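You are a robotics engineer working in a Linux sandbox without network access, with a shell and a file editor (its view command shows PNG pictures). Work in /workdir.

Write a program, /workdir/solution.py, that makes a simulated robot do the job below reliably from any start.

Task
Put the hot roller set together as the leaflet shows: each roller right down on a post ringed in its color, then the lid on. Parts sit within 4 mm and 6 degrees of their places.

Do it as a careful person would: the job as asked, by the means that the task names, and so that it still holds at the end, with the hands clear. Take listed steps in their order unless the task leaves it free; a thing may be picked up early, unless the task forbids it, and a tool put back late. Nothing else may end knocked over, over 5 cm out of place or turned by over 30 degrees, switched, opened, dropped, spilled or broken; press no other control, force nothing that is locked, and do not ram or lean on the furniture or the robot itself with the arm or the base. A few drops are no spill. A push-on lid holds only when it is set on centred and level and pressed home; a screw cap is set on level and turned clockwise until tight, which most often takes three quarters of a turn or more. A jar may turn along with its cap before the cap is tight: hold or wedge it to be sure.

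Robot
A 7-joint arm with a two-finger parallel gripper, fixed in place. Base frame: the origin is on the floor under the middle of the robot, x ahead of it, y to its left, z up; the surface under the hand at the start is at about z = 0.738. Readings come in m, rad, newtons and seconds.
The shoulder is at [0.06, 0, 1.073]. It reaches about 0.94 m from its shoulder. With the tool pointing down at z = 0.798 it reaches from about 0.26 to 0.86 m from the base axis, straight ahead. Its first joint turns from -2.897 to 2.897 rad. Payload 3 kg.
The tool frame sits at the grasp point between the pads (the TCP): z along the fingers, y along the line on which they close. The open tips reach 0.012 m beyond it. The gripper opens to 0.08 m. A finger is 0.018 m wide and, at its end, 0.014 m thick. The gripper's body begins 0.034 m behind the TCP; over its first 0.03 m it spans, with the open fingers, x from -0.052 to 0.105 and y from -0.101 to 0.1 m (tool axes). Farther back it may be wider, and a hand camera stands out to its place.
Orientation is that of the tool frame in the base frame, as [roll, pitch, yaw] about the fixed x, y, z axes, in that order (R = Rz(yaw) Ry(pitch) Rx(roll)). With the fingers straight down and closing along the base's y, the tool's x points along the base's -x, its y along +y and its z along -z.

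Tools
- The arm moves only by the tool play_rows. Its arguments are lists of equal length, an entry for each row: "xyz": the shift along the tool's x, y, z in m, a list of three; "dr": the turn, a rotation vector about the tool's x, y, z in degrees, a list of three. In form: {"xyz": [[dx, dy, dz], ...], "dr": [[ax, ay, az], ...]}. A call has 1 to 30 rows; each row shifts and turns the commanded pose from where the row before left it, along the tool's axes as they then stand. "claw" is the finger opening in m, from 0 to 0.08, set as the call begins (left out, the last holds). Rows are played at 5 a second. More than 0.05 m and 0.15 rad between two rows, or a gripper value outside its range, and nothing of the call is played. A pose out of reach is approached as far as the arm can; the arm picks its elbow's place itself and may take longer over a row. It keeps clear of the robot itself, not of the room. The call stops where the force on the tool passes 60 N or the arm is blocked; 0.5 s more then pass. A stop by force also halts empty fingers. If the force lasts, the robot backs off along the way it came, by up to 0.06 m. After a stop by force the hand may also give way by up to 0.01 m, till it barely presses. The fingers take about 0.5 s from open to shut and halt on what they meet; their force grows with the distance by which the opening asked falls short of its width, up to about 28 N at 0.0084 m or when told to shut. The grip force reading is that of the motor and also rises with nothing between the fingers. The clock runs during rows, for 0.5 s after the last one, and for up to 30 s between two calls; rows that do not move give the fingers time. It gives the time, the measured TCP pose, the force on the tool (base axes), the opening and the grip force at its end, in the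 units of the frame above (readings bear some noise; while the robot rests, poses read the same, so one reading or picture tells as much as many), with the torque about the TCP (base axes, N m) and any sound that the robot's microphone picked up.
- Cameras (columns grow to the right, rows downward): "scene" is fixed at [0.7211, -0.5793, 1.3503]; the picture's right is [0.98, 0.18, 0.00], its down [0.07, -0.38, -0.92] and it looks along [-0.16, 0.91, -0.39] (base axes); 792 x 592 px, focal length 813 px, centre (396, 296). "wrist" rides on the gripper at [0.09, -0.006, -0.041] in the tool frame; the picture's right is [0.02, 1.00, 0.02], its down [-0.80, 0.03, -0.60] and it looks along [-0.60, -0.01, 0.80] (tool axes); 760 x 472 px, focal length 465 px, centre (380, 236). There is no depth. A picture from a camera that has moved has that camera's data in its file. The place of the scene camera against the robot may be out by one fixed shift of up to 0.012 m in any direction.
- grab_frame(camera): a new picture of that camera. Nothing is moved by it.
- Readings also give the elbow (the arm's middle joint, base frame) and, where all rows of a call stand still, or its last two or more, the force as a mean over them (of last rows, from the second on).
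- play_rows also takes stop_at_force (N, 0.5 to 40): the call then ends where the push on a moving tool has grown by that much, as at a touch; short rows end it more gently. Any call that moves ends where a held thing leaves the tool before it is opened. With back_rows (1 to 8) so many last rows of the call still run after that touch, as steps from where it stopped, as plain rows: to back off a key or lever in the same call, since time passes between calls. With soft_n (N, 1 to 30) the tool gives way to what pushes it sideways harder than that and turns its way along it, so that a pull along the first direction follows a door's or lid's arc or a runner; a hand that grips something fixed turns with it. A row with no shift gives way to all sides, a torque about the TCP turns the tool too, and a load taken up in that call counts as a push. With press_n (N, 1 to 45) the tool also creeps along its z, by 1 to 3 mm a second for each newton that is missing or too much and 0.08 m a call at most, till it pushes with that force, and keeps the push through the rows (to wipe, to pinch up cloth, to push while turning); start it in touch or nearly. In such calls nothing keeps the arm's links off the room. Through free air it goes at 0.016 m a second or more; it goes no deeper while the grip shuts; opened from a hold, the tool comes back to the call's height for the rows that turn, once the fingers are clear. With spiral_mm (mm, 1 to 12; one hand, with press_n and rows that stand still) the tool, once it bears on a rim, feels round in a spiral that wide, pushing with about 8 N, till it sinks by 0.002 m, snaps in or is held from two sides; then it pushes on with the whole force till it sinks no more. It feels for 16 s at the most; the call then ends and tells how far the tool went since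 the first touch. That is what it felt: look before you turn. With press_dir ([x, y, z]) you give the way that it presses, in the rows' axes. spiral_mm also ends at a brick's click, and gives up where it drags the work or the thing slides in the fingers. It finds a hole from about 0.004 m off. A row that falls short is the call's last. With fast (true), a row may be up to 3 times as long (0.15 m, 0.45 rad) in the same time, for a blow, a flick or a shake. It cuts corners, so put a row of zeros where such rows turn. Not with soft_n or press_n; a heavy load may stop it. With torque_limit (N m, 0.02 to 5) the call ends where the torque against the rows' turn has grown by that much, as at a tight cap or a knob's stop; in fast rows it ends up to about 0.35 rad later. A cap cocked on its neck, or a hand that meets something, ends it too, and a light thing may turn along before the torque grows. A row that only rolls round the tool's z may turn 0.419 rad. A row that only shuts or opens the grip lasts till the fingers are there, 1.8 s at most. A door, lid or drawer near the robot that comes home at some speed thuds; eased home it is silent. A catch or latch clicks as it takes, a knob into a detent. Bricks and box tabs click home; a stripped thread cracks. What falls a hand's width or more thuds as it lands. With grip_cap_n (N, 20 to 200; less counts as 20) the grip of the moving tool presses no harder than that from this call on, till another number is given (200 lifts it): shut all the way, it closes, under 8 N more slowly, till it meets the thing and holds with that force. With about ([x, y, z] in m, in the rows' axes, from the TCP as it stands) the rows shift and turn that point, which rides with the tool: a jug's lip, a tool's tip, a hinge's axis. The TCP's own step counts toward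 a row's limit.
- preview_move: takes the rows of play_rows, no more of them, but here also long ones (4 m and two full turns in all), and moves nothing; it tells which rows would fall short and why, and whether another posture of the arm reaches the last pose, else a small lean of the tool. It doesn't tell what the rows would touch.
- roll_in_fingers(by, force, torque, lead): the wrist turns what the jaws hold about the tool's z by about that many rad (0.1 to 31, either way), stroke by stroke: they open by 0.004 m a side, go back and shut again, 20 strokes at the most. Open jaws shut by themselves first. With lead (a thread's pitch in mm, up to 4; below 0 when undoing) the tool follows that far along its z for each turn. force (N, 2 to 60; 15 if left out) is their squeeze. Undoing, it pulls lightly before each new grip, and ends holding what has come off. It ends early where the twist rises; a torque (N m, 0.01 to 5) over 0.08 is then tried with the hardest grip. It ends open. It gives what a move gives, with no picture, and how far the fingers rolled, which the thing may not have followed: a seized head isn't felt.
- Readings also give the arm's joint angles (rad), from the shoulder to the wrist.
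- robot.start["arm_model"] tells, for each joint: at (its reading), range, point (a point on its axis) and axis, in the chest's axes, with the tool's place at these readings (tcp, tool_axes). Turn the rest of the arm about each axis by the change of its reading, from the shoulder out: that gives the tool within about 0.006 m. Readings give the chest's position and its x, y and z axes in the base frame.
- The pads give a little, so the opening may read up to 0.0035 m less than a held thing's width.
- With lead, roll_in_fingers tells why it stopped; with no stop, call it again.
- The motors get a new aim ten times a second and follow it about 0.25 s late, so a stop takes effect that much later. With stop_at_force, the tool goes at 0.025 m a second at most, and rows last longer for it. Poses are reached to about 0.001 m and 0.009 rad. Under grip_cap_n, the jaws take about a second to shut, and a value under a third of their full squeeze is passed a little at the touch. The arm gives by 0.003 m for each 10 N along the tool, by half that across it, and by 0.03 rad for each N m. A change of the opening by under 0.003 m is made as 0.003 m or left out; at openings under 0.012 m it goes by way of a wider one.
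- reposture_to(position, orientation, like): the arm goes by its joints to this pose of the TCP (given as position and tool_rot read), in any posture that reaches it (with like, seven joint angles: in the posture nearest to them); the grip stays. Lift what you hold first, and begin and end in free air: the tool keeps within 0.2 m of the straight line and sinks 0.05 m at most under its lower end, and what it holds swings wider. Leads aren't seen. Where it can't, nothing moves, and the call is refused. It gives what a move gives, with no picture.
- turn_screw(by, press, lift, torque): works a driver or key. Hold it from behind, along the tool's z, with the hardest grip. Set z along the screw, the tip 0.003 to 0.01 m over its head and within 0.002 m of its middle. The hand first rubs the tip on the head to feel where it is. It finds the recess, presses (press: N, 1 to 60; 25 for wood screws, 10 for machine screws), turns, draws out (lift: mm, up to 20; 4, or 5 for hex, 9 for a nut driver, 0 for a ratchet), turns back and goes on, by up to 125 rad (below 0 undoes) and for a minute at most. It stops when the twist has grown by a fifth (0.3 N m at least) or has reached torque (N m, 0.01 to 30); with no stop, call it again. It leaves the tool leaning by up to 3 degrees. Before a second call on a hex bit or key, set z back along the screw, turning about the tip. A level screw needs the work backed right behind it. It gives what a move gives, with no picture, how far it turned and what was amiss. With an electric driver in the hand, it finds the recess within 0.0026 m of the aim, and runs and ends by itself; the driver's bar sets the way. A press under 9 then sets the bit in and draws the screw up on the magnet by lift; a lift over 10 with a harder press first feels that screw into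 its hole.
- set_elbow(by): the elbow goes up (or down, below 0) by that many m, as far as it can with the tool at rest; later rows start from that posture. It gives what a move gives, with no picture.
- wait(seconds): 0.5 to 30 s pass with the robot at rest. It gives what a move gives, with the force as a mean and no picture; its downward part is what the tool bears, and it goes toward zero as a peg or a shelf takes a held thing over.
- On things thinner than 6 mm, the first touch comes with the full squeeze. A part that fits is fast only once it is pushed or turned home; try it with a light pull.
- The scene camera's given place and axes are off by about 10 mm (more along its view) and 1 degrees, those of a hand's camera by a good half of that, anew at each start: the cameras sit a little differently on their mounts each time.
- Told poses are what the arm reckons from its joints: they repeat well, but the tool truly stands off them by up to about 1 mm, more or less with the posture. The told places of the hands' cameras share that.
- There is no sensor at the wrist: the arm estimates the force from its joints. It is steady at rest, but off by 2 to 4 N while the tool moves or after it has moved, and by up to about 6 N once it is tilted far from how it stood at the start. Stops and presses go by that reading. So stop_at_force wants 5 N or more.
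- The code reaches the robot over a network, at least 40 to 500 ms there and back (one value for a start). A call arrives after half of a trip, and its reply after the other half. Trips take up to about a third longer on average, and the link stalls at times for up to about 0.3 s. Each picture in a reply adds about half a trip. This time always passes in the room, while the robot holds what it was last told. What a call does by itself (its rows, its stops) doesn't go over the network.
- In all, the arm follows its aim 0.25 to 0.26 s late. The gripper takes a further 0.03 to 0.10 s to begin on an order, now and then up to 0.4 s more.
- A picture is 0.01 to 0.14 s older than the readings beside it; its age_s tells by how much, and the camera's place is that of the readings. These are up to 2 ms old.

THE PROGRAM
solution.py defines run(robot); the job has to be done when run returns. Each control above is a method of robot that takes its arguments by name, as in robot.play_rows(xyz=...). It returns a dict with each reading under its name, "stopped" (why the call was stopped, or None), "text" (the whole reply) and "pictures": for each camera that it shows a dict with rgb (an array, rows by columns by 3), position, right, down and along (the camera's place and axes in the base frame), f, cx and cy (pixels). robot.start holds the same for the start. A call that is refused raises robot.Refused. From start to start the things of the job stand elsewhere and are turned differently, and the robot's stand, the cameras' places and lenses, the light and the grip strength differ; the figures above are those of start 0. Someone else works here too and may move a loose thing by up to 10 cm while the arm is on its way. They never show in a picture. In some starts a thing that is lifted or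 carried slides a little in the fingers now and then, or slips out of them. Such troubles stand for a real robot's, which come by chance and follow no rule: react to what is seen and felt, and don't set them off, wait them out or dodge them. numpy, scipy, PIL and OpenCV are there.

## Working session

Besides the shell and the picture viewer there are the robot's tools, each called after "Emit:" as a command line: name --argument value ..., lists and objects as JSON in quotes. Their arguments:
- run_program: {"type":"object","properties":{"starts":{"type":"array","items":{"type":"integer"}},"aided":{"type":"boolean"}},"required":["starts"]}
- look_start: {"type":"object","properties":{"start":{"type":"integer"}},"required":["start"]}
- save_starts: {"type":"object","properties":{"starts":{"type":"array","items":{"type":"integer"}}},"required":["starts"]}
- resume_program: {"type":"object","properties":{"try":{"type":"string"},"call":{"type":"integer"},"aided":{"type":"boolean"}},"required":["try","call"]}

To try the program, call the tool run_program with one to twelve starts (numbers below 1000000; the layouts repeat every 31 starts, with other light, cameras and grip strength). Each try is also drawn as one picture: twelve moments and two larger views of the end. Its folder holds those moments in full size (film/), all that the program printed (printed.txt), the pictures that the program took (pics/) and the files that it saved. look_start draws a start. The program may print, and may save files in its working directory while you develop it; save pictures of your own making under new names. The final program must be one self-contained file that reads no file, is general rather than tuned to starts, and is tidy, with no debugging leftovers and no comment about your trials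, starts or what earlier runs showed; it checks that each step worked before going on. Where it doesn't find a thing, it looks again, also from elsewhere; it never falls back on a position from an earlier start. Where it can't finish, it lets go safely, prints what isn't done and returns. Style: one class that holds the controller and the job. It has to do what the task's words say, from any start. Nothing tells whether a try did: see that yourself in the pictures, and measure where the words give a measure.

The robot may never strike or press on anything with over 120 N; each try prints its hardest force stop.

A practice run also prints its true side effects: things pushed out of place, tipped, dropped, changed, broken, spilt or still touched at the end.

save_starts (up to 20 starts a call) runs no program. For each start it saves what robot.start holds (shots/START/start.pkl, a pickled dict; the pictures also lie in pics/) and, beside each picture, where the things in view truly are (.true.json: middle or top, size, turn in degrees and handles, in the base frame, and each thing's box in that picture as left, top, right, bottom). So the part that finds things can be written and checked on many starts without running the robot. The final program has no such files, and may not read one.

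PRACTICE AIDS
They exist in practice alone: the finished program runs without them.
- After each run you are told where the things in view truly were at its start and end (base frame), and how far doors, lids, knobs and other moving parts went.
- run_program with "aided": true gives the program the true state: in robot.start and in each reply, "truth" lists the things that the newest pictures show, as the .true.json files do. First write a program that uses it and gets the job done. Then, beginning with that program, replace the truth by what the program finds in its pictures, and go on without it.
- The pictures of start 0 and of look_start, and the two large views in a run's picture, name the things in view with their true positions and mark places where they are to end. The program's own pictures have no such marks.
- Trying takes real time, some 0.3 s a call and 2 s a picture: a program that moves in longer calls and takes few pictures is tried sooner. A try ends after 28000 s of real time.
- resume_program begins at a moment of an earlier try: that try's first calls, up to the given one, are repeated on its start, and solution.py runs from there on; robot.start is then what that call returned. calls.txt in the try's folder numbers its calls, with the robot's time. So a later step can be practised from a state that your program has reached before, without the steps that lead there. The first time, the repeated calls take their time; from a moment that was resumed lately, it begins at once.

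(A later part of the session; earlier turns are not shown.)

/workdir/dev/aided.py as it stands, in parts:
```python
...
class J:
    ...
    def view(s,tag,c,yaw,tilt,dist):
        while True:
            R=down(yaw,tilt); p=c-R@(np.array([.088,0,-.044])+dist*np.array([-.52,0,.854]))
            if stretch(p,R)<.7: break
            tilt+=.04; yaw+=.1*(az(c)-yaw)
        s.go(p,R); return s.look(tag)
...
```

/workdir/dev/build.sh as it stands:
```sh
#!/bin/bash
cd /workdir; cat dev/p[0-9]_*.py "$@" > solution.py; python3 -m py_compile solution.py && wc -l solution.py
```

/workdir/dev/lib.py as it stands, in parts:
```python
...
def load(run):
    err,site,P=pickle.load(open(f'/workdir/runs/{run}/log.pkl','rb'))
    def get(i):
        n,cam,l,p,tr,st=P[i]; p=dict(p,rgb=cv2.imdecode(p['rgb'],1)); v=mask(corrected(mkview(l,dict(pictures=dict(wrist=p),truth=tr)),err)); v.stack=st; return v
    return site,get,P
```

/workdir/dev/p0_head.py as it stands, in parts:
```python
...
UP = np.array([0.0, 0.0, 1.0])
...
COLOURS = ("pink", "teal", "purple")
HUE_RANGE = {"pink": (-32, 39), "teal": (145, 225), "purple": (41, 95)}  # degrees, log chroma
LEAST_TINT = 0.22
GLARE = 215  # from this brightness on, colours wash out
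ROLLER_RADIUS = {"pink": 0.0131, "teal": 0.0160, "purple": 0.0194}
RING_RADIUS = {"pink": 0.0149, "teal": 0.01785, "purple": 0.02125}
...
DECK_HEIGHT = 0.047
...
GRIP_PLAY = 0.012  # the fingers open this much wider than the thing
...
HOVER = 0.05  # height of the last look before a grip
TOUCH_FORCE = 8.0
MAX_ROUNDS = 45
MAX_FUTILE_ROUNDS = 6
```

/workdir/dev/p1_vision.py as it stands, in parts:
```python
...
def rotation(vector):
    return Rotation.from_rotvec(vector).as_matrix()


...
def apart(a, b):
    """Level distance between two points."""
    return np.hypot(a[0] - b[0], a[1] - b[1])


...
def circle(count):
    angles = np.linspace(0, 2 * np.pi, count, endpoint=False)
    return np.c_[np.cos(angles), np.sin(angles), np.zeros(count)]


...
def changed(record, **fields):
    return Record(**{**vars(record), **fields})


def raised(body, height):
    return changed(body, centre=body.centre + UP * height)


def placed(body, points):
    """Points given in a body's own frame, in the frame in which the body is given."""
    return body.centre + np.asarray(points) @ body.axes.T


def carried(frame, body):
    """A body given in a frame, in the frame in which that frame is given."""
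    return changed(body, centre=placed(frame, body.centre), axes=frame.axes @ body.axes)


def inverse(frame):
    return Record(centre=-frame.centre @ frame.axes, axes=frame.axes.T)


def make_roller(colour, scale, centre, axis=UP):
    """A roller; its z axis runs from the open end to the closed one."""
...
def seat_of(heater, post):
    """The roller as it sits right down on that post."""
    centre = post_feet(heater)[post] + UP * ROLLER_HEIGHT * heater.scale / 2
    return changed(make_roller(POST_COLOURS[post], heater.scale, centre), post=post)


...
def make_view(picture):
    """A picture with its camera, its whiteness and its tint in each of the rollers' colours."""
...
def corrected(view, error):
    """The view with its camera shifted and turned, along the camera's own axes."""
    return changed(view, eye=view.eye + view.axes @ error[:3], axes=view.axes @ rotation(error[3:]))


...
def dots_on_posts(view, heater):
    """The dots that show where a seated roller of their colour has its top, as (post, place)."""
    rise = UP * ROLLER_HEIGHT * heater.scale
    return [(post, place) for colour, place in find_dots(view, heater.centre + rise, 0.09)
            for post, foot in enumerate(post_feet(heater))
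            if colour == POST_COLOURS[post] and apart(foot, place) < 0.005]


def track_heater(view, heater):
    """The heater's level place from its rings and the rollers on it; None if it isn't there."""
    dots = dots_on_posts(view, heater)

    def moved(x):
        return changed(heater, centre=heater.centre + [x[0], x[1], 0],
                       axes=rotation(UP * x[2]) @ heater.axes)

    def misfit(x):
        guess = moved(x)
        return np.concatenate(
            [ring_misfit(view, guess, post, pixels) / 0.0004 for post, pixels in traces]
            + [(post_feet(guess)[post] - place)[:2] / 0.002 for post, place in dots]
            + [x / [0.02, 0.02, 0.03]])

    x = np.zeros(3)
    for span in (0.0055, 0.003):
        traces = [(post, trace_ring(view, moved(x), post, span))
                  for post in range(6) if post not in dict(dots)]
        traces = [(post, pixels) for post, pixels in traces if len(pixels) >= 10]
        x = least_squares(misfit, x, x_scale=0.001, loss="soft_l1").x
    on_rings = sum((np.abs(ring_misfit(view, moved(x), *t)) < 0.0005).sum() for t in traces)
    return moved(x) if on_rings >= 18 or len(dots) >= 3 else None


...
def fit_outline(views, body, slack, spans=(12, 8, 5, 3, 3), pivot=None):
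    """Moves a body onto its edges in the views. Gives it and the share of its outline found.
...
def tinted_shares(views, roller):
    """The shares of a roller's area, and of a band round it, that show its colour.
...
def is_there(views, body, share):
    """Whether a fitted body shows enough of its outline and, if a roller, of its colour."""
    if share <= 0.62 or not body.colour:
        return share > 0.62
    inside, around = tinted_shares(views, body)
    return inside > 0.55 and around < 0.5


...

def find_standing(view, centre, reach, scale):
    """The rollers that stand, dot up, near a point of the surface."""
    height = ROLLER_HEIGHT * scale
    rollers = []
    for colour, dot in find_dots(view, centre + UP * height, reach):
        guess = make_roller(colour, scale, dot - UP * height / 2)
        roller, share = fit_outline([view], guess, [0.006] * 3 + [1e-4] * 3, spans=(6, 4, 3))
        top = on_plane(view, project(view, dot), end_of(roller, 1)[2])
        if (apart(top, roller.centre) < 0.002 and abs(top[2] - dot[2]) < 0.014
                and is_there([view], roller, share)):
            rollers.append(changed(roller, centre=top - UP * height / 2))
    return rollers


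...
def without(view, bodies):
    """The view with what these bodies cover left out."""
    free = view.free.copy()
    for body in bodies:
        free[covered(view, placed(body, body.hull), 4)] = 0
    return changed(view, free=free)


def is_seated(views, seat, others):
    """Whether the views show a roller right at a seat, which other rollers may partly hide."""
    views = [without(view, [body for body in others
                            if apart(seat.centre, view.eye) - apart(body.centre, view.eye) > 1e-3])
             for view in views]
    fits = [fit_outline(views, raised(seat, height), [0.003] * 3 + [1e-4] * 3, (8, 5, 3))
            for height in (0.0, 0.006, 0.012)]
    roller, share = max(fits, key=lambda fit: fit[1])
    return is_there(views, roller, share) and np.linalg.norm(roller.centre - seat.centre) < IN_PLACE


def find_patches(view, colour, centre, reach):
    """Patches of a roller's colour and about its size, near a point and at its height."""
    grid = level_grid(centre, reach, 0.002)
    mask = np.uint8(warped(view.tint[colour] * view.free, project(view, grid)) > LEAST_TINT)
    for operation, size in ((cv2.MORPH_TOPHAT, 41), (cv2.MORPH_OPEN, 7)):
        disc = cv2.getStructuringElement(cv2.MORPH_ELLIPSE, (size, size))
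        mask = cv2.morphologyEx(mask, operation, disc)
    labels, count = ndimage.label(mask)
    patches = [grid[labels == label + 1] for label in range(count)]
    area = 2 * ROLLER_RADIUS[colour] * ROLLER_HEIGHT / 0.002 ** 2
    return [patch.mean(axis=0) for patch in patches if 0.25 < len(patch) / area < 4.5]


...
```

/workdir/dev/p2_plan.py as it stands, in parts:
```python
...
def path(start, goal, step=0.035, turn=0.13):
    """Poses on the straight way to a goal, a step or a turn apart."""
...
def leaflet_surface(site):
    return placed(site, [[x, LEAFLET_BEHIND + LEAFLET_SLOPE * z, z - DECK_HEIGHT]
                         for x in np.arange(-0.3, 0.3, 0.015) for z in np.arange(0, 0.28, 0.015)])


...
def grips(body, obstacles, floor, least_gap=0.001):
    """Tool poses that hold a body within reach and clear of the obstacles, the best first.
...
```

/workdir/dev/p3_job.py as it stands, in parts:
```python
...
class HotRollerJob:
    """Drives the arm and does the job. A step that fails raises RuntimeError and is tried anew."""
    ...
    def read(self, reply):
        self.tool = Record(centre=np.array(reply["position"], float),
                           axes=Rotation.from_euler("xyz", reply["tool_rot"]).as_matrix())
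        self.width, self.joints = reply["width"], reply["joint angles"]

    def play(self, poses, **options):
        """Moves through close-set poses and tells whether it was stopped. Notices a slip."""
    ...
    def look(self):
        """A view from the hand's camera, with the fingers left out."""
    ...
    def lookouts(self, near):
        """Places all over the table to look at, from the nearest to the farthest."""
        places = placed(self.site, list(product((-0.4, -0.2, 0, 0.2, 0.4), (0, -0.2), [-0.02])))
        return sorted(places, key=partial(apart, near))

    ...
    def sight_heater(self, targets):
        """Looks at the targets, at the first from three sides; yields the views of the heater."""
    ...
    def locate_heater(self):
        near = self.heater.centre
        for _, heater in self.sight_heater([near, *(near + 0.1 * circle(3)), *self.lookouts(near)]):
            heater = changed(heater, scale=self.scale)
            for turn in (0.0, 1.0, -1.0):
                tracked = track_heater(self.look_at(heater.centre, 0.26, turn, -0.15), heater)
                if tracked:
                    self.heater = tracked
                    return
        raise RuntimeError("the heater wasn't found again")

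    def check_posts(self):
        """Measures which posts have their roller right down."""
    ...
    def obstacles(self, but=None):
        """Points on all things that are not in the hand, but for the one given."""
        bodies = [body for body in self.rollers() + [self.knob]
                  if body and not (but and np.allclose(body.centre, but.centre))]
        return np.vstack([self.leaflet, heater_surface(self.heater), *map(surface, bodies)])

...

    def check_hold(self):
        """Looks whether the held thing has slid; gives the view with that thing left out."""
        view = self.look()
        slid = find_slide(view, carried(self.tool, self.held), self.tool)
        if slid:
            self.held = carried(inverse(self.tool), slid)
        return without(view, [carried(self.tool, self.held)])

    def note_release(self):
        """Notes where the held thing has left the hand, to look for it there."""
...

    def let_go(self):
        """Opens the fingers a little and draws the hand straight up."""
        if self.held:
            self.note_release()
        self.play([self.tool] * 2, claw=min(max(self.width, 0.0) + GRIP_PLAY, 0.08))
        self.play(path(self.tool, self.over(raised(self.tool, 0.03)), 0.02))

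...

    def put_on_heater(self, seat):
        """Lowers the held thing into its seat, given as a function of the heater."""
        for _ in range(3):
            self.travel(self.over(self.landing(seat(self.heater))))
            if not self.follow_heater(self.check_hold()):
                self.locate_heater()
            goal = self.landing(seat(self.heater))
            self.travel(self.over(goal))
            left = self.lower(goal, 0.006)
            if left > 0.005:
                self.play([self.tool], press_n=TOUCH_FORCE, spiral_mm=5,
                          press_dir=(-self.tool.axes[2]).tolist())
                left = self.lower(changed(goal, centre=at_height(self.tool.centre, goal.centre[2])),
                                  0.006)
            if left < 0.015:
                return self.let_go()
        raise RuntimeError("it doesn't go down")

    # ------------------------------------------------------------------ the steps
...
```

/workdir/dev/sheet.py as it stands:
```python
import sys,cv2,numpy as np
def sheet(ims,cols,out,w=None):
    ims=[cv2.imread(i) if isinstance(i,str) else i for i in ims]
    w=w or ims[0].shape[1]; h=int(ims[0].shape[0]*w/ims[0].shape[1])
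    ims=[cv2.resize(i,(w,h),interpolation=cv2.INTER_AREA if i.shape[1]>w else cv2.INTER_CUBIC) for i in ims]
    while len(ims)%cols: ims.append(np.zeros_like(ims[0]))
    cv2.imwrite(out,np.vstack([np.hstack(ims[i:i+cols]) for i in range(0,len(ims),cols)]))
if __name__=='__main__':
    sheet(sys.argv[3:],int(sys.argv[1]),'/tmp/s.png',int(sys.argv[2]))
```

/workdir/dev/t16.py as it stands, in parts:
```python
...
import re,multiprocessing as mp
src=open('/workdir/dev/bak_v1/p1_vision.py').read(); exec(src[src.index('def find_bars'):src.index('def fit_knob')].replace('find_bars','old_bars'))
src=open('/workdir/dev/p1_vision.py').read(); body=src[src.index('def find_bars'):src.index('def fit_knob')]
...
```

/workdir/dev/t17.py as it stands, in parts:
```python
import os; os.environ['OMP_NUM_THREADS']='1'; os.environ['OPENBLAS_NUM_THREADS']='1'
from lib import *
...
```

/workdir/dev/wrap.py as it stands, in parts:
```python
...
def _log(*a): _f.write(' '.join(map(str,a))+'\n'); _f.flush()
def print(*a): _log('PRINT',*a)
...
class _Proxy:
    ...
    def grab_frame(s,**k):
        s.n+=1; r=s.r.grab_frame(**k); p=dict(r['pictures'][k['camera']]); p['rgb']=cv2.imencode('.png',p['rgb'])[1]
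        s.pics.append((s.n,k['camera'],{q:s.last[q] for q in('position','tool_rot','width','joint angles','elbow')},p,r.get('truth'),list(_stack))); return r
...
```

Emit:
resume_program --try "028_start227" --call 58 --aided true

```text
start 227: the program ran to its end; ended at 95 s after 5 calls; force stops 0; side effects: roller small is still touched; picture: runs/029_start227/film.png
truly, at the start (base frame, m): small pink roller middle [0.57, -0.053, 0.769], turned 86.0 degrees; small pink roller middle [0.669, -0.212, 0.769], turned -64.0 degrees; medium teal roller middle [0.749, -0.161, 0.769], turned -53.0 degrees; medium teal roller middle [0.665, -0.059, 0.769], turned -109.0 degrees; large purple roller middle [0.566, -0.18, 0.769], turned 50.0 degrees; large purple roller middle [0.768, -0.07, 0.769], turned -23.0 degrees; heater lid middle [0.72, 0.359, 0.786], turned 155.0 degrees; coral towel middle [0.614, -0.425, 0.755], its own corners [[0.579, -0.31, 0.74], [0.535, -0.416, 0.74], [0.509, -0.534, 0.741], [0.609, -0.331, 0.776]], 29% lying open
truly, at the end (base frame, m): small pink roller middle [0.648, 0.164, 0.814], turned 99.0 degrees; small pink roller middle [0.707, 0.165, 0.883], turned -94.0 degrees; medium teal roller middle [0.749, -0.161, 0.769], turned -53.0 degrees; medium teal roller middle [0.665, -0.059, 0.769], turned -109.0 degrees; large purple roller middle [0.566, -0.18, 0.769], turned 50.0 degrees; large purple roller middle [0.768, -0.07, 0.769], turned -23.0 degrees; heater lid middle [0.72, 0.359, 0.786], turned 155.0 degrees; roller heater middle [0.673, 0.109, 0.784], turned -94.0 degrees; roller board middle [0.681, 0.108, 0.737], turned -93.0 degrees; roller leaflet middle [0.949, 0.102, 0.867],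 turned -96.0 degrees
[0.7028 0.1611 0.8989] 0.0339
shut 0.0219
open 0.0339
```

```bash
cd /workdir && cat > dev/probe2.py <<'E'

ORDER='down1 down2 regrip twist side tilt wide'.split()
def run(robot):
    np.set_printoptions(precision=1,suppress=True,linewidth=200)
    j=HotRollerJob(robot); home=j.tool; H=[]
    def state(tag):
        T=robot.grab_frame(camera='scene')['truth']
        r=min([x for x in T if 'pink' in x['name']],key=lambda x:np.linalg.norm(x['centre']-j.tool.centre))
        o=max([x for x in T if 'pink' in x['name']],key=lambda x:np.linalg.norm(x['centre']-j.tool.centre))
        H.append(np.array(o['centre']))
        p=placed(inverse(j.tool),r['centre'])*1000
        print(tag,'roller',p,r['tilt'],'other',(H[-1]-H[0])*1000,j.width); return p
    def go(*ps,**k):
        for p in ps: j.play(path(j.tool,p,0.005),**k)
    def rel(d=(0,0,0),r=(0,0,0)): return Record(centre=placed(home,d),axes=home.axes@rotation(np.array(r,float)))
    state('start')
    for name in ORDER:
        if name=='down1': go(raised(home,-0.005),stop_at_force=10)
        if name=='down2': go(raised(home,-0.013),stop_at_force=10)
        if name=='regrip': j.play([j.tool],claw=0.0); j.play([j.tool]*2,claw=j.width+GRIP_PLAY)
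        if name=='twist': go(rel(r=(0,0,.3)),rel(r=(0,0,-.3)))
        if name=='side': go(rel((.004,0,0)),rel((-.004,0,0)))
        if name=='tilt': go(rel(r=(0,.12,0)),rel(r=(0,-.12,0)))
        if name=='wide': j.play([j.tool]*2,claw=j.width+0.012)
        state(name); go(raised(home,0.012)); p=state('  lifted')
        if p[2]>22: print('FREE'); return
        go(home)
E
dev/build.sh dev/probe2.py
```

```text
1464 solution.py
```

Emit:
resume_program --try "028_start227" --call 57 --aided true

```text
start 227: the program ran to its end; ended at 124 s after 40 calls; force stops 0; side effects: roller small is still touched; roller small does not stay where it was left; picture: runs/030_start227/film.png
truly, at the start (base frame, m): small pink roller middle [0.57, -0.053, 0.769], turned 86.0 degrees; small pink roller middle [0.669, -0.212, 0.769], turned -64.0 degrees; medium teal roller middle [0.749, -0.161, 0.769], turned -53.0 degrees; medium teal roller middle [0.665, -0.059, 0.769], turned -109.0 degrees; large purple roller middle [0.566, -0.18, 0.769], turned 50.0 degrees; large purple roller middle [0.768, -0.07, 0.769], turned -23.0 degrees; heater lid middle [0.72, 0.359, 0.786], turned 155.0 degrees; coral towel middle [0.614, -0.425, 0.755], its own corners [[0.579, -0.31, 0.74], [0.535, -0.416, 0.74], [0.509, -0.534, 0.741], [0.609, -0.331, 0.776]], 29% lying open
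truly, at the end (base frame, m): small pink roller middle [0.651, 0.167, 0.815], turned 100.0 degrees; small pink roller middle [0.709, 0.164, 0.822], turned -94.0 degrees; medium teal roller middle [0.749, -0.16, 0.769], turned -53.0 degrees; medium teal roller middle [0.665, -0.059, 0.769], turned -109.0 degrees; large purple roller middle [0.566, -0.18, 0.769], turned 49.0 degrees; large purple roller middle [0.768, -0.07, 0.769], turned -23.0 degrees; heater lid middle [0.721, 0.36, 0.786], turned 155.0 degrees; roller heater middle [0.676, 0.111, 0.784], turned -94.0 degrees; roller board middle [0.682, 0.108, 0.737], turned -93.0 degrees; roller leaflet middle [0.949, 0.102, 0.867], turned -96.0 degrees
start roller [-0.8  4.5 16.4] 2 other [0. 0. 0.] 0.0326
down1 roller [-0.8  4.9 16.4] 1 other [0. 0. 0.] 0.0334
  lifted roller [-0.4  5.7 16.2] 1 other [0. 0. 0.] 0.0334
down2 roller [-1.   4.6 16.9] 2 other [0. 1. 0.] 0.0328
  lifted roller [-0.9  5.9 16.1] 2 other [0. 1. 0.] 0.0333
regrip roller [-1.1  5.3 16.3] 1 other [-1.  0.  0.] 0.0331
  lifted roller [-1.   4.7 16.1] 2 other [-1.  0.  0.] 0.033
twist roller [-0.6  4.5 16.4] 2 other [0. 0. 0.] 0.0326
  lifted roller [-1.4  5.2 16.5] 1 other [0. 0. 0.] 0.0333
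side roller [-1.5  5.  16.5] 1 other [0. 0. 0.] 0.0326
  lifted roller [-0.6  5.7 16.4] 2 other [0. 1. 0.] 0.033
tilt roller [-1.1  6.4 16.6] 2 other [0. 1. 0.] 0.0339
  lifted roller [-1.1  5.8 16.4] 2 other [0. 1. 0.] 0.0341
wide roller [-1.3 11.2 16.5] 2 other [2. 2. 0.] 0.0451
  lifted roller [-0.7 11.4 16.4] 2 other [2. 2. 0.] 0.0446
```

```bash
cd /workdir && grep -l "roller wasn't found" runs/*/out.txt | tr '\n' ' '; echo; cat runs/*/out.txt | grep -c " pick "; cat runs/02[56]*/out.txt | grep " pick " | awk '{print $NF}' | sort -n | tr '\n' ' '; python3 - <<'E'
import re
s=open('/workdir/dev/probe2.py').read()
s=s.replace("ORDER='down1 down2 regrip twist side tilt wide'","ORDER='roll1 roll2 press20 pressopen press35 bigtwist'")
s=s.replace("        state(name);","""        if name=='roll1': go(rel(r=(.15,0,0)))
        if name=='roll2': go(rel(r=(-.15,0,0)))
        if name=='press20': go(raised(home,-0.016),stop_at_force=20)
        if name=='pressopen': j.play([j.tool],claw=0.0); go(raised(home,-0.016),stop_at_force=20); j.play([j.tool]*2,claw=j.width+GRIP_PLAY,press_n=20)
        if name=='press35': go(raised(home,-0.02),stop_at_force=35)
        if name=='bigtwist': j.play(path(home,rel(r=(0,0,.9)))+path(rel(r=(0,0,.9)),home))
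        state(name); go(home);""")
open('/workdir/dev/probe2.py','w').write(s)
E
dev/build.sh dev/probe2.py
```

```text
runs/010_start16/out.txt runs/010_start8/out.txt runs/011_start19/out.txt runs/012_start104/out.txt runs/020_start149/out.txt runs/023_start157/out.txt runs/023_start158/out.txt runs/028_start227/out.txt 
1012
14.3 14.4 14.6 14.6 14.9 14.9 14.9 15.0 15.1 15.1 15.1 15.2 15.2 15.2 15.3 15.3 15.3 15.4 15.5 15.5 15.5 15.5 15.6 15.7 22.2 22.4 22.7 22.7 22.8 22.8 23.0 23.1 23.2 23.2 23.2 23.2 23.3 23.3 23.5 23.5 23.5 23.5 23.5 23.5 23.5 23.6 23.6 23.6 23.7 23.8 23.8 23.8 23.8 23.8 23.8 23.8 23.9 23.9 23.9 23.9 24.0 24.0 24.0 24.1 24.1 24.1 24.1 24.2 24.2 24.3 24.4 24.5 27.6 27.9 28.0 28.0 28.2 28.2 28.2 28.6 28.6 28.6 28.6 28.6 28.8 28.8 28.8 28.9 29.0 29.0 29.0 29.1 29.1 29.1 29.1 29.1 29.2 29.2 29.2 29.3 29.3 29.3 29.3 29.4 29.5 29.5 29.5 29.5 29.5 29.5 29.6 29.6 29.6 29.6 29.6 29.8 29.8 29.9 30.0 30.1 30.2 30.3 30.4 30.4 30.4 30.9 33.9 34.2 34.3 34.5 34.7 34.9 35.0 35.0 35.3 35.3 35.4 35.6 35.6 35.7 35.7 35.8 35.8 35.8 35.9 36.0 36.0 36.0 36.1 36.2 36.2 36.3 36.3 36.4 36.4 36.5 36.5 36.5 36.6 36.6 36.7 36.7 36.7 36.7 36.7 36.8 36.8 36.9 36.9 37.1 37.1 37.2 37.4 37.5 37.5 62.7 63.1 63.1 1470 solution.py
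```

Emit:
resume_program --try "028_start227" --call 57 --aided true

```text
start 227: the program ran to its end; ended at 94 s after 6 calls; force stops 0; side effects: roller small is still touched; picture: runs/031_start227/film.png
truly, at the start (base frame, m): small pink roller middle [0.57, -0.053, 0.769], turned 86.0 degrees; small pink roller middle [0.669, -0.212, 0.769], turned -64.0 degrees; medium teal roller middle [0.749, -0.161, 0.769], turned -53.0 degrees; medium teal roller middle [0.665, -0.059, 0.769], turned -109.0 degrees; large purple roller middle [0.566, -0.18, 0.769], turned 50.0 degrees; large purple roller middle [0.768, -0.07, 0.769], turned -23.0 degrees; heater lid middle [0.72, 0.359, 0.786], turned 155.0 degrees; coral towel middle [0.614, -0.425, 0.755], its own corners [[0.579, -0.31, 0.74], [0.535, -0.416, 0.74], [0.509, -0.534, 0.741], [0.609, -0.331, 0.776]], 29% lying open
truly, at the end (base frame, m): small pink roller middle [0.648, 0.165, 0.814], turned 99.0 degrees; small pink roller middle [0.705, 0.161, 0.814], turned -95.0 degrees; medium teal roller middle [0.749, -0.161, 0.769], turned -53.0 degrees; medium teal roller middle [0.665, -0.059, 0.769], turned -109.0 degrees; large purple roller middle [0.566, -0.18, 0.769], turned 50.0 degrees; large purple roller middle [0.768, -0.07, 0.769], turned -23.0 degrees; heater lid middle [0.72, 0.359, 0.786], turned 155.0 degrees; roller heater middle [0.673, 0.109, 0.784], turned -94.0 degrees; roller board middle [0.681, 0.108, 0.737], turned -93.0 degrees; roller leaflet middle [0.949, 0.102, 0.867], turned -96.0 degrees
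start roller [-0.8  4.5 16.4] 2 other [0. 0. 0.] 0.0326
roll1 roller [ 0.1  4.7 16.1] 0 other [0. 1. 0.] 0.0339
  lifted roller [-1.6  4.4 28.6] 1 other [0. 1. 0.] 0.0339
FREE
```

```bash
cd /workdir/dev && cat ../runs/027_start227/pics/286_wrist.json | head -c 900; echo; grep -n -A14 "^def path" p2_plan.py; cat > t19.py <<'E'
import os; os.environ['OMP_NUM_THREADS']='1'; os.environ['OPENBLAS_NUM_THREADS']='1'
from lib import *
import json,re
rng=np.random.default_rng(0)
def fits(view,heater):
    seats=[seat_of(heater,p) for p in range(6)]; out=[]
    for seat in seats:
        v=without(view,[b for b in seats if apart(seat.centre,view.eye)-apart(b.centre,view.eye)>1e-3])
        r,share=fit_outline([v],seat,[0.003,0.003,0.001]+[1e-4]*3,(8,5,3))
        out.append((share,apart(r.centre,seat.centre)*1000,tinted_shares([v],r)[0]))
    return np.array(out)
def count(o): return int(((o[:,0]>.62)&(o[:,1]<3)).sum())
def report(tag,v,h):
    o=fits(v,h); neg=[]
    for d in (.005,.008,.015,.03,.05,.06,.1):
        a=rng.uniform(0,7); neg.append(count(fits(v,changed(h,centre=h.centre+d*np.array([np.cos(a),np.sin(a),0])))))
    for d in ([0,.06,0],[.054,0,0]): neg.append(count(fits(v,changed(h,centre=placed(h,np.array(d)*h.scale)))))
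    print(tag,len(dots_on_posts(v,h)),count(o),(o[:,0]*100).astype(int),o[:,1],(o[:,2]*100).astype(int),neg)
err,site,P=pickle.load(open('../runs/028_start227/log.pkl','rb'))
for i in (286,295):
    p=json.load(open(f'../runs/027_start227/pics/{i}_wrist.json')); p['rgb']=cv2.imread(f'../runs/027_start227/pics/{i}_wrist.png')[...,::-1]
    report(i,corrected(make_view(p),err),site)
for run in sorted(glob.glob('../runs/02[568]_*/log.pkl')):
    run=run.split('/')[2]; site,get,P=load(run)
    i=[k for k,p in enumerate(P) if 'check_hold' in p[5]][-1]
    report(run,get(i),site)
E
python3 t19.py
```

```text
{"position": [0.6823, 0.1934, 1.0005], "right": [0.9998, 0.0199, -0.0012], "down": [0.0172, -0.831, 0.556], "along": [0.0101, -0.5559, -0.8311], "f": 401.6, "cx": 380.0, "cy": 236.0, "age_s": 0.052}
25:def path(start, goal, step=0.035, turn=0.13):
26-    """Poses on the straight way to a goal, a step or a turn apart."""
27-    first, last = attitude(start), attitude(goal)
28-    angle = np.linalg.norm((last - first)[:2]) + abs((last - first)[2])
29-    count = int(max(np.linalg.norm(goal.centre - start.centre) / step, angle / turn)) + 2
30-    return [Record(centre=centre, axes=rotation(UP * yaw) @ rotation([x, y, 0]) @ FINGERS_DOWN)
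31-            for centre, (x, y, yaw) in zip(np.linspace(start.centre, goal.centre, count)[1:],
32-                                           np.linspace(first, last, count)[1:])]
33-
34-
35-def rows_of(poses):
36-    steps = [carried(inverse(a), b) for a, b in zip(poses, poses[1:])]
37-    turns = Rotation.from_matrix([step.axes for step in steps]).as_rotvec()
38-    return {"xyz": [step.centre.tolist() for step in steps], "dr": np.degrees(turns).tolist()}
39-
286 1 5 [37 67 75 94 93 92] [3.2 0.7 1.1 0.9 0.7 0.9] [49 50 49 47 30 34] [0, 0, 0, 0, 0, 0, 0, 2, 1]
295 2 6 [92 67 85 82 65 93] [0.6 1.1 1.  1.  0.9 1.1] [38 44 23 44 33 53] [0, 0, 0, 0, 0, 0, 0, 2, 0]
025_start200 6 6 [94 94 92 75 72 80] [0.9 0.9 0.9 1.  0.8 0.8] [40 40 40 39 14 39] [0, 0, 0, 0, 0, 0, 0, 3, 0]
025_start201 6 5 [90 92 79 82 58 81] [0.8 1.  0.5 0.7 0.5 1. ] [38 44 40 41 41 72] [0, 2, 0, 0, 0, 0, 0, 2, 0]
025_start202 6 6 [96 96 83 79 83 84] [0.5 0.5 0.5 0.2 0.6 0.6] [41 46 35 34 78 87] [0, 0, 0, 0, 0, 0, 0, 3, 0]
025_start203 4 6 [97 97 71 75 78 80] [0.5 0.4 0.7 0.5 0.7 0.5] [34 35  1  0 10 19] [0, 0, 0, 0, 0, 0, 0, 3, 0]
025_start204 5 6 [93 98 76 76 69 66] [0.7 1.  0.4 0.9 1.  0.8] [40 42 42 37 57 60] [0, 0, 0, 0, 0, 0, 0, 3, 0]
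025_start205 6 2 [82 93 51 59 51 54] [0.8 0.6 0.4 0.7 0.9 0.5] [34 38  1  1 14  1] [0, 1, 0, 0, 0, 0, 0, 1, 0]
025_start206 5 5 [87 80 57 66 77 76] [1.1 0.9 0.8 0.9 0.8 0.2] [49 88 50 50 48 45] [0, 0, 0, 0, 0, 0, 0, 2, 0]
025_start207 5 6 [96 98 72 70 76 81] [0.4 0.8 0.6 0.4 0.4 0.5] [36 37 37 36 32 57] [0, 0, 0, 0, 0, 0, 0, 3, 0]
025_start208 4 5 [60 72 80 70 80 71] [0.6 0.6 0.5 0.9 0.5 0.3] [53 30 39  0 40 11] [0, 0, 0, 0, 0, 0, 0, 2, 0]
025_start209 4 5 [67 70 84 77 67 57] [0.4 0.9 0.8 0.2 0.5 0.4] [56 17  1  0  2  0] [0, 0, 0, 0, 0, 0, 0, 3, 0]
025_start210 6 5 [85 89 60 67 63 80] [0.7 0.8 0.7 0.7 0.9 0.7] [34 38  5  1 55 71] [0, 0, 0, 0, 0, 0, 0, 2, 0]
025_start211 5 6 [100  94  82  88  75  80] [0.5 0.2 0.6 0.6 0.5 0.6] [39 37 41  1 35 24] [0, 0, 0, 0, 0, 0, 0, 3, 0]
026_start212 5 5 [81 85 67 78 58 72] [1.  0.4 0.4 0.6 1.7 0.6] [58 66 45  7 35 14] [0, 0, 0, 0, 0, 0, 0, 2, 0]
026_start213 5 5 [91 95 85 74 45 84] [1.  1.5 0.8 0.5 1.9 1. ] [37 42 40 40 34 62] [0, 0, 0, 0, 0, 0, 0, 2, 0]
026_start214 5 6 [86 96 84 94 73 76] [0.6 0.6 0.3 0.9 0.9 0.1] [30 42 34 42 38 71] [1, 0, 0, 0, 0, 0, 0, 3, 0]
026_start215 5 6 [84 86 82 94 86 94] [0.7 0.5 0.7 0.6 0.6 0.4] [36 68 42  2 35 25] [0, 0, 0, 0, 0, 0, 0, 3, 0]
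026_start216 6 6 [92 93 76 81 71 74] [0.5 0.7 0.7 0.9 0.8 0.9] [35 34 14  0 50 44] [0, 0, 0, 0, 0, 0, 0, 3, 0]
026_start217 4 6 [90 98 82 91 83 90] [0.7 1.1 0.4 0.6 0.8 0.4] [40 46 35 11 75 87] [0, 0, 0, 0, 0, 0, 0, 3, 0]
026_start218 5 6 [68 74 71 74 77 65] [1.  1.  0.7 1.  0.6 0.4] [41 85 53 34 47 37] [0, 0, 0, 0, 0, 0, 0, 3, 0]
026_start219 5 6 [65 72 70 83 92 89] [3.  2.7 0.8 0.3 0.4 0.6] [40 61 45  3 43 14] [0, 0, 0, 0, 0, 0, 0, 3, 0]
026_start220 4 5 [80 80 60 63 71 63] [0.2 0.8 0.3 0.8 0.5 0.6] [31 76  1  4  0  0] [0, 0, 0, 0, 0, 0, 0, 2, 0]
026_start221 6 5 [92 92 65 79 60 63] [0.3 1.  0.4 1.1 0.9 0.8] [37 39 37 37 21 47] [0, 0, 0, 0, 0, 0, 0, 2, 0]
026_start222 6 6 [87 93 76 75 80 71] [0.8 0.8 0.7 0.6 0.5 0.8] [40 37 36  5 67 74] [0, 0, 0, 0, 0, 0, 0, 3, 0]
026_start223 4 6 [92 95 71 78 87 75] [0.6 0.8 0.5 0.6 0.7 0.6] [40 45 44 43 44 70] [0, 0, 0, 0, 0, 0, 0, 3, 0]
028_start227 3 6 [98 95 87 88 68 88] [2.2 2.5 1.2 1.8 0.5 1.6] [37 39 46 49 47 77] [2, 0, 0, 0, 0, 0, 0, 3, 0]
```

```bash
cd /workdir/dev && python3 - <<'E'
def sub(f,a,b):
    s=open(f).read(); assert s.count(a)==1,(f,a,s.count(a)); open(f,'w').write(s.replace(a,b))
V='p1_vision.py'; J='p3_job.py'; H='p0_head.py'
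sub(V,'''    return moved(x) if on_rings >= 18 or len(dots) >= 3 else None
''','''    if on_rings >= 18 or len(dots) >= 3:
        return moved(x)
    return heater if outlines_on_posts(view, heater) >= 4 else None
''')
sub(V,'''def is_seated(views, seat, others):
    """Whether the views show a roller right at a seat, which other rollers may partly hide."""
    views = [without(view, [body for body in others
                            if apart(seat.centre, view.eye) - apart(body.centre, view.eye) > 1e-3])
             for view in views]
''','''def without_nearer(view, body, others):
    """The view with those of the others left out that stand before a body."""
    distance = apart(body.centre, view.eye) - 0.001
    return without(view, [other for other in others if apart(other.centre, view.eye) < distance])


def is_seated(views, seat, others):
    """Whether the views show a roller right at a seat, which other rollers may partly hide."""
    views = [without_nearer(view, seat, others) for view in views]
''')
sub(V,'''def find_patches(''','''def outlines_on_posts(view, heater):
    """How many posts show a roller's outline, which outlasts its colour and its dot in glare."""
    seats, count = [seat_of(heater, post) for post in range(6)], 0
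    for seat in seats:
        roller, share = fit_outline([without_nearer(view, seat, seats)], seat,
                                    [0.003, 0.003, 0.001] + [1e-4] * 3, (8, 5, 3))
        count += share > LEAST_OUTLINE and apart(roller.centre, seat.centre) < 0.0025
    return count


def find_patches(''')
sub(V,'''    if share <= 0.62 or not body.colour:
        return share > 0.62
''','''    if share <= LEAST_OUTLINE or not body.colour:
        return share > LEAST_OUTLINE
''')
sub(V,'''def find_standing(''','''def clings(view, roller, tool):
    """Whether a roller, given where it was held, has gone along with one of the open fingers."""
    guesses = [changed(roller, centre=roller.centre + side * tool.axes[:, 1] * GRIP_PLAY / 2)
               for side in (1, -1)]
    fits = [fit_outline([view], guess, [0.003] * 3 + [0.03] * 3, (25, 12, 6, 3, 3), tool.centre)
            for guess in guesses]
    return any(is_there([view], *fit) for fit in fits)


def find_standing(''')
sub(H,'''LEAST_TINT = 0.22
''','''LEAST_TINT = 0.22
LEAST_OUTLINE = 0.62  # this share of a thing's outline has to show as an edge
''')
sub(H,'''TOUCH_FORCE = 8.0
''','''TOUCH_FORCE = 8.0
ROCKING = 0.14  # this lean of the open hand levers a roller on its post off a finger
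''')
sub(J,'''    def let_go(self):
        """Opens the fingers a little and draws the hand straight up."""
        if self.held:
            self.note_release()
        self.play([self.tool] * 2, claw=min(max(self.width, 0.0) + GRIP_PLAY, 0.08))
''','''    def let_go(self, rock=False):
        """Opens the fingers a little, rocks them if asked to, and draws the hand straight up."""
        if self.held:
            self.note_release()
        self.play([self.tool] * 2, claw=min(max(self.width, 0.0) + GRIP_PLAY, 0.08))
        if rock:
            self.play([changed(self.tool, axes=self.tool.axes @ rotation([side * ROCKING, 0, 0]))
                       for side in (1, 1, 1, 0, -1, -1, -1, 0)])
''')
sub(J,'''    def put_on_heater(self, seat):
        """Lowers the held thing into its seat, given as a function of the heater."""
        for _ in range(3):
''','''    def release(self, rock):
        """Lets go, and tells whether the thing stayed behind; if not, it is gripped again."""
        grip, held = self.grip, self.held
        self.let_go(rock)
        if not (held.colour and clings(self.look(), carried(self.tool, held), self.tool)):
            return True
        self.play([self.tool], claw=0.0)
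        self.loose.pop()
        self.grip, self.held = grip, held
        return False

    def put_on_heater(self, seat):
        """Lowers the held thing into its seat, given as a function of the heater."""
        has_clung = False
        for _ in range(4):
''')
sub(J,'''                return self.let_go()
        raise RuntimeError("it doesn't go down")
''','''                if self.release(rock=has_clung):
                    return
                has_clung = True
        raise RuntimeError("it doesn't go down and stay there")
''')
sub(J,'''        for _, heater in self.sight_heater([near, *(near + 0.1 * circle(3)), *self.lookouts(near)]):
''','''        far = [] if self.held else self.lookouts(near)
        for _, heater in self.sight_heater([near, *(near + 0.1 * circle(3)), *far]):
''')
E
cat > t20.py <<'E'
import os; os.environ['OMP_NUM_THREADS']='1'; os.environ['OPENBLAS_NUM_THREADS']='1'
from lib import *
def test(v,c,sc):
    held=make_roller(c,sc,np.array([0,0,.015]),-UP); r=carried(v.tool,held)
    out=[]
    for side in (1,-1):
        g=changed(r,centre=r.centre+side*v.tool.axes[:,1]*.006); f,s=fit_outline([v],g,[.003]*3+[.03]*3,(25,12,6,3,3),v.tool.centre); out.append([s,*tinted_shares([v],f)])
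    return clings(v,r,v.tool),np.array(out).ravel()*100
site,get,P=load('028_start227')
for i in range(19,60,2): print(i,*test(get(i),'pink',site.scale))
n=0;M=[]
for run in sorted(glob.glob('../runs/02[56]_*/log.pkl')):
    run=run.split('/')[2]; site,get,P=load(run)
    for i in [k for k,p in enumerate(P) if p[5][-1:]==['pick']]:
        v=get(i)
        for c in COLOURS:
            r=test(v,c,site.scale); n+=1; M.append(r[1])
            if r[0]: print('FALSE',run,i,c,r[1])
print(n,np.max(M,axis=0))
E
python3 t20.py
python3 - <<'E'
import pickle,numpy as np
from types import SimpleNamespace
err,site,P=pickle.load(open('/workdir/runs/028_start227/log.pkl','rb'))
open('/workdir/dev/probe2.py','w').write(f'''
def run(robot):
    p=_Proxy(robot); j=p.job=HotRollerJob(p)
    j.camera_error=np.array({err.tolist()}); j.scale={site.scale}
    j.heater=j.site=Record(centre=np.array({site.centre.tolist()}),axes=np.array({site.axes.tolist()}),scale=j.scale)
    j.leaflet=leaflet_surface(j.site); j.floor=j.site.centre[2]-DECK_HEIGHT*j.scale; j.filled={{1}}
    seat=seat_of(j.heater,0); j.grip=min(grips(seat,j.obstacles(),j.floor),key=lambda g:g.cost)
    j.held=make_roller('pink',j.scale,np.array([.0004,0,.0152]),-UP); j.width=.0219
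    r=j.release(False); _log('stayed',r)
    rel=j.release
    def spy(rock): r=rel(rock); _log('release',rock,r); return r
    j.release=spy
    if not r: j.put_on_heater(lambda h:seat_of(h,0))
    j.filled.add(0); j.check_posts(); _log(j.loose and len(j.loose))
''')
E
cd ..; dev/build.sh dev/wrap.py dev/probe2.py
```

```text
19 True [96.1 93.9  3.2 11.8 60.6 57.8]
21 True [94.  86.6  0.1 63.2 57.2 48.4]
23 True [98.  93.  13.5 51.  59.6 62.5]
25 True [98.  94.5  0.  80.8 91.   0. ]
27 True [94.1 95.4 12.6 94.1 95.  13.1]
29 True [98.  94.5  0.  98.  94.1  0. ]
31 True [96.1 93.7  0.  96.1 93.7  0. ]
33 True [98.  94.   0.  87.2 93.7 15.7]
35 True [94.1 93.9  0.  96.1 93.2  0. ]
37 True [92.2 94.1  2.4 43.6 60.8 52. ]
39 True [96.1 95.   0.  41.7 81.1 40.9]
41 True [98.  94.4  0.  18.5 57.9 51.6]
43 True [95.9 93.5  0.  95.7 93.1 15.1]
45 True [89.4 88.  35.9 40.  78.  15.3]
47 False [96.1 96.7 57.6 81.2 73.2 71.7]
49 True [98.  93.4  0.  17.6 57.6 57.9]
51 True [100.   93.2   0.   91.7  93.2  12.9]
53 True [98.  93.8  0.  89.4 93.9 13.8]
55 True [96.1 93.8  0.  85.1 93.5 14.8]
57 True [96.1 94.1  3.3 50.9 11.1 49.7]
59 True [98.  94.6  0.  46.2 10.1 50.9]
549 [60.4 69.  48.2 55.4 68.5 47.2]
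1565 solution.py
```

Emit:
resume_program --try "028_start227" --call 57 --aided true

```text
start 227: the program ran to its end; ended at 127 s after 28 calls; force stops 0; side effects: none; picture: runs/032_start227/film.png
truly, at the start (base frame, m): small pink roller middle [0.57, -0.053, 0.769], turned 86.0 degrees; small pink roller middle [0.669, -0.212, 0.769], turned -64.0 degrees; medium teal roller middle [0.749, -0.161, 0.769], turned -53.0 degrees; medium teal roller middle [0.665, -0.059, 0.769], turned -109.0 degrees; large purple roller middle [0.566, -0.18, 0.769], turned 50.0 degrees; large purple roller middle [0.768, -0.07, 0.769], turned -23.0 degrees; heater lid middle [0.72, 0.359, 0.786], turned 155.0 degrees; coral towel middle [0.614, -0.425, 0.755], its own corners [[0.579, -0.31, 0.74], [0.535, -0.416, 0.74], [0.509, -0.534, 0.741], [0.609, -0.331, 0.776]], 29% lying open
truly, at the end (base frame, m): small pink roller middle [0.651, 0.168, 0.814], turned 93.0 degrees; small pink roller middle [0.709, 0.162, 0.814], turned -97.0 degrees; medium teal roller middle [0.749, -0.16, 0.769], turned -53.0 degrees; medium teal roller middle [0.665, -0.059, 0.769], turned -109.0 degrees; large purple roller middle [0.566, -0.18, 0.769], turned 50.0 degrees; large purple roller middle [0.768, -0.07, 0.769], turned -23.0 degrees; heater lid middle [0.72, 0.359, 0.786], turned 155.0 degrees; roller heater middle [0.675, 0.111, 0.784], turned -96.0 degrees; roller board middle [0.681, 0.108, 0.737], turned -93.0 degrees; roller leaflet middle [0.949, 0.102, 0.867], turned -96.0 degrees
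```

```bash
cd /workdir && cat $(ls -d runs/*_start227 | tail -1)/out.txt
```

```text
stayed False
10/p1 t102 lower 0.4; [-0.6, -0.4, -0.5]
release False False
20/p3 t115 lower 0.6; [0.5, 0.6, 2.6]
release True True
28/p6 t127 check_posts {0, 1}; heater [674.5 111.1 785.1] yaw -95.6 s 0.959
1
```

```bash
cd /workdir && dev/build.sh dev/wrap.py && awk 'length>100' dev/p[0-9]_*.py; cat dev/brief.sh
```

```text
1551 solution.py
#!/bin/bash
for d in /workdir/runs/$1_*; do echo "== $(basename $d) $(tail -1 $d/out.txt) $(grep -c 'PRINT Done' $d/out.txt)"; grep -E 'PRINT (S|N)|INJ|SLID|TRUE|    call|preview|knob None|Error' $d/out.txt | grep -v slipped | uniq | cut -c1-150 | head -${2:-8}; done
```

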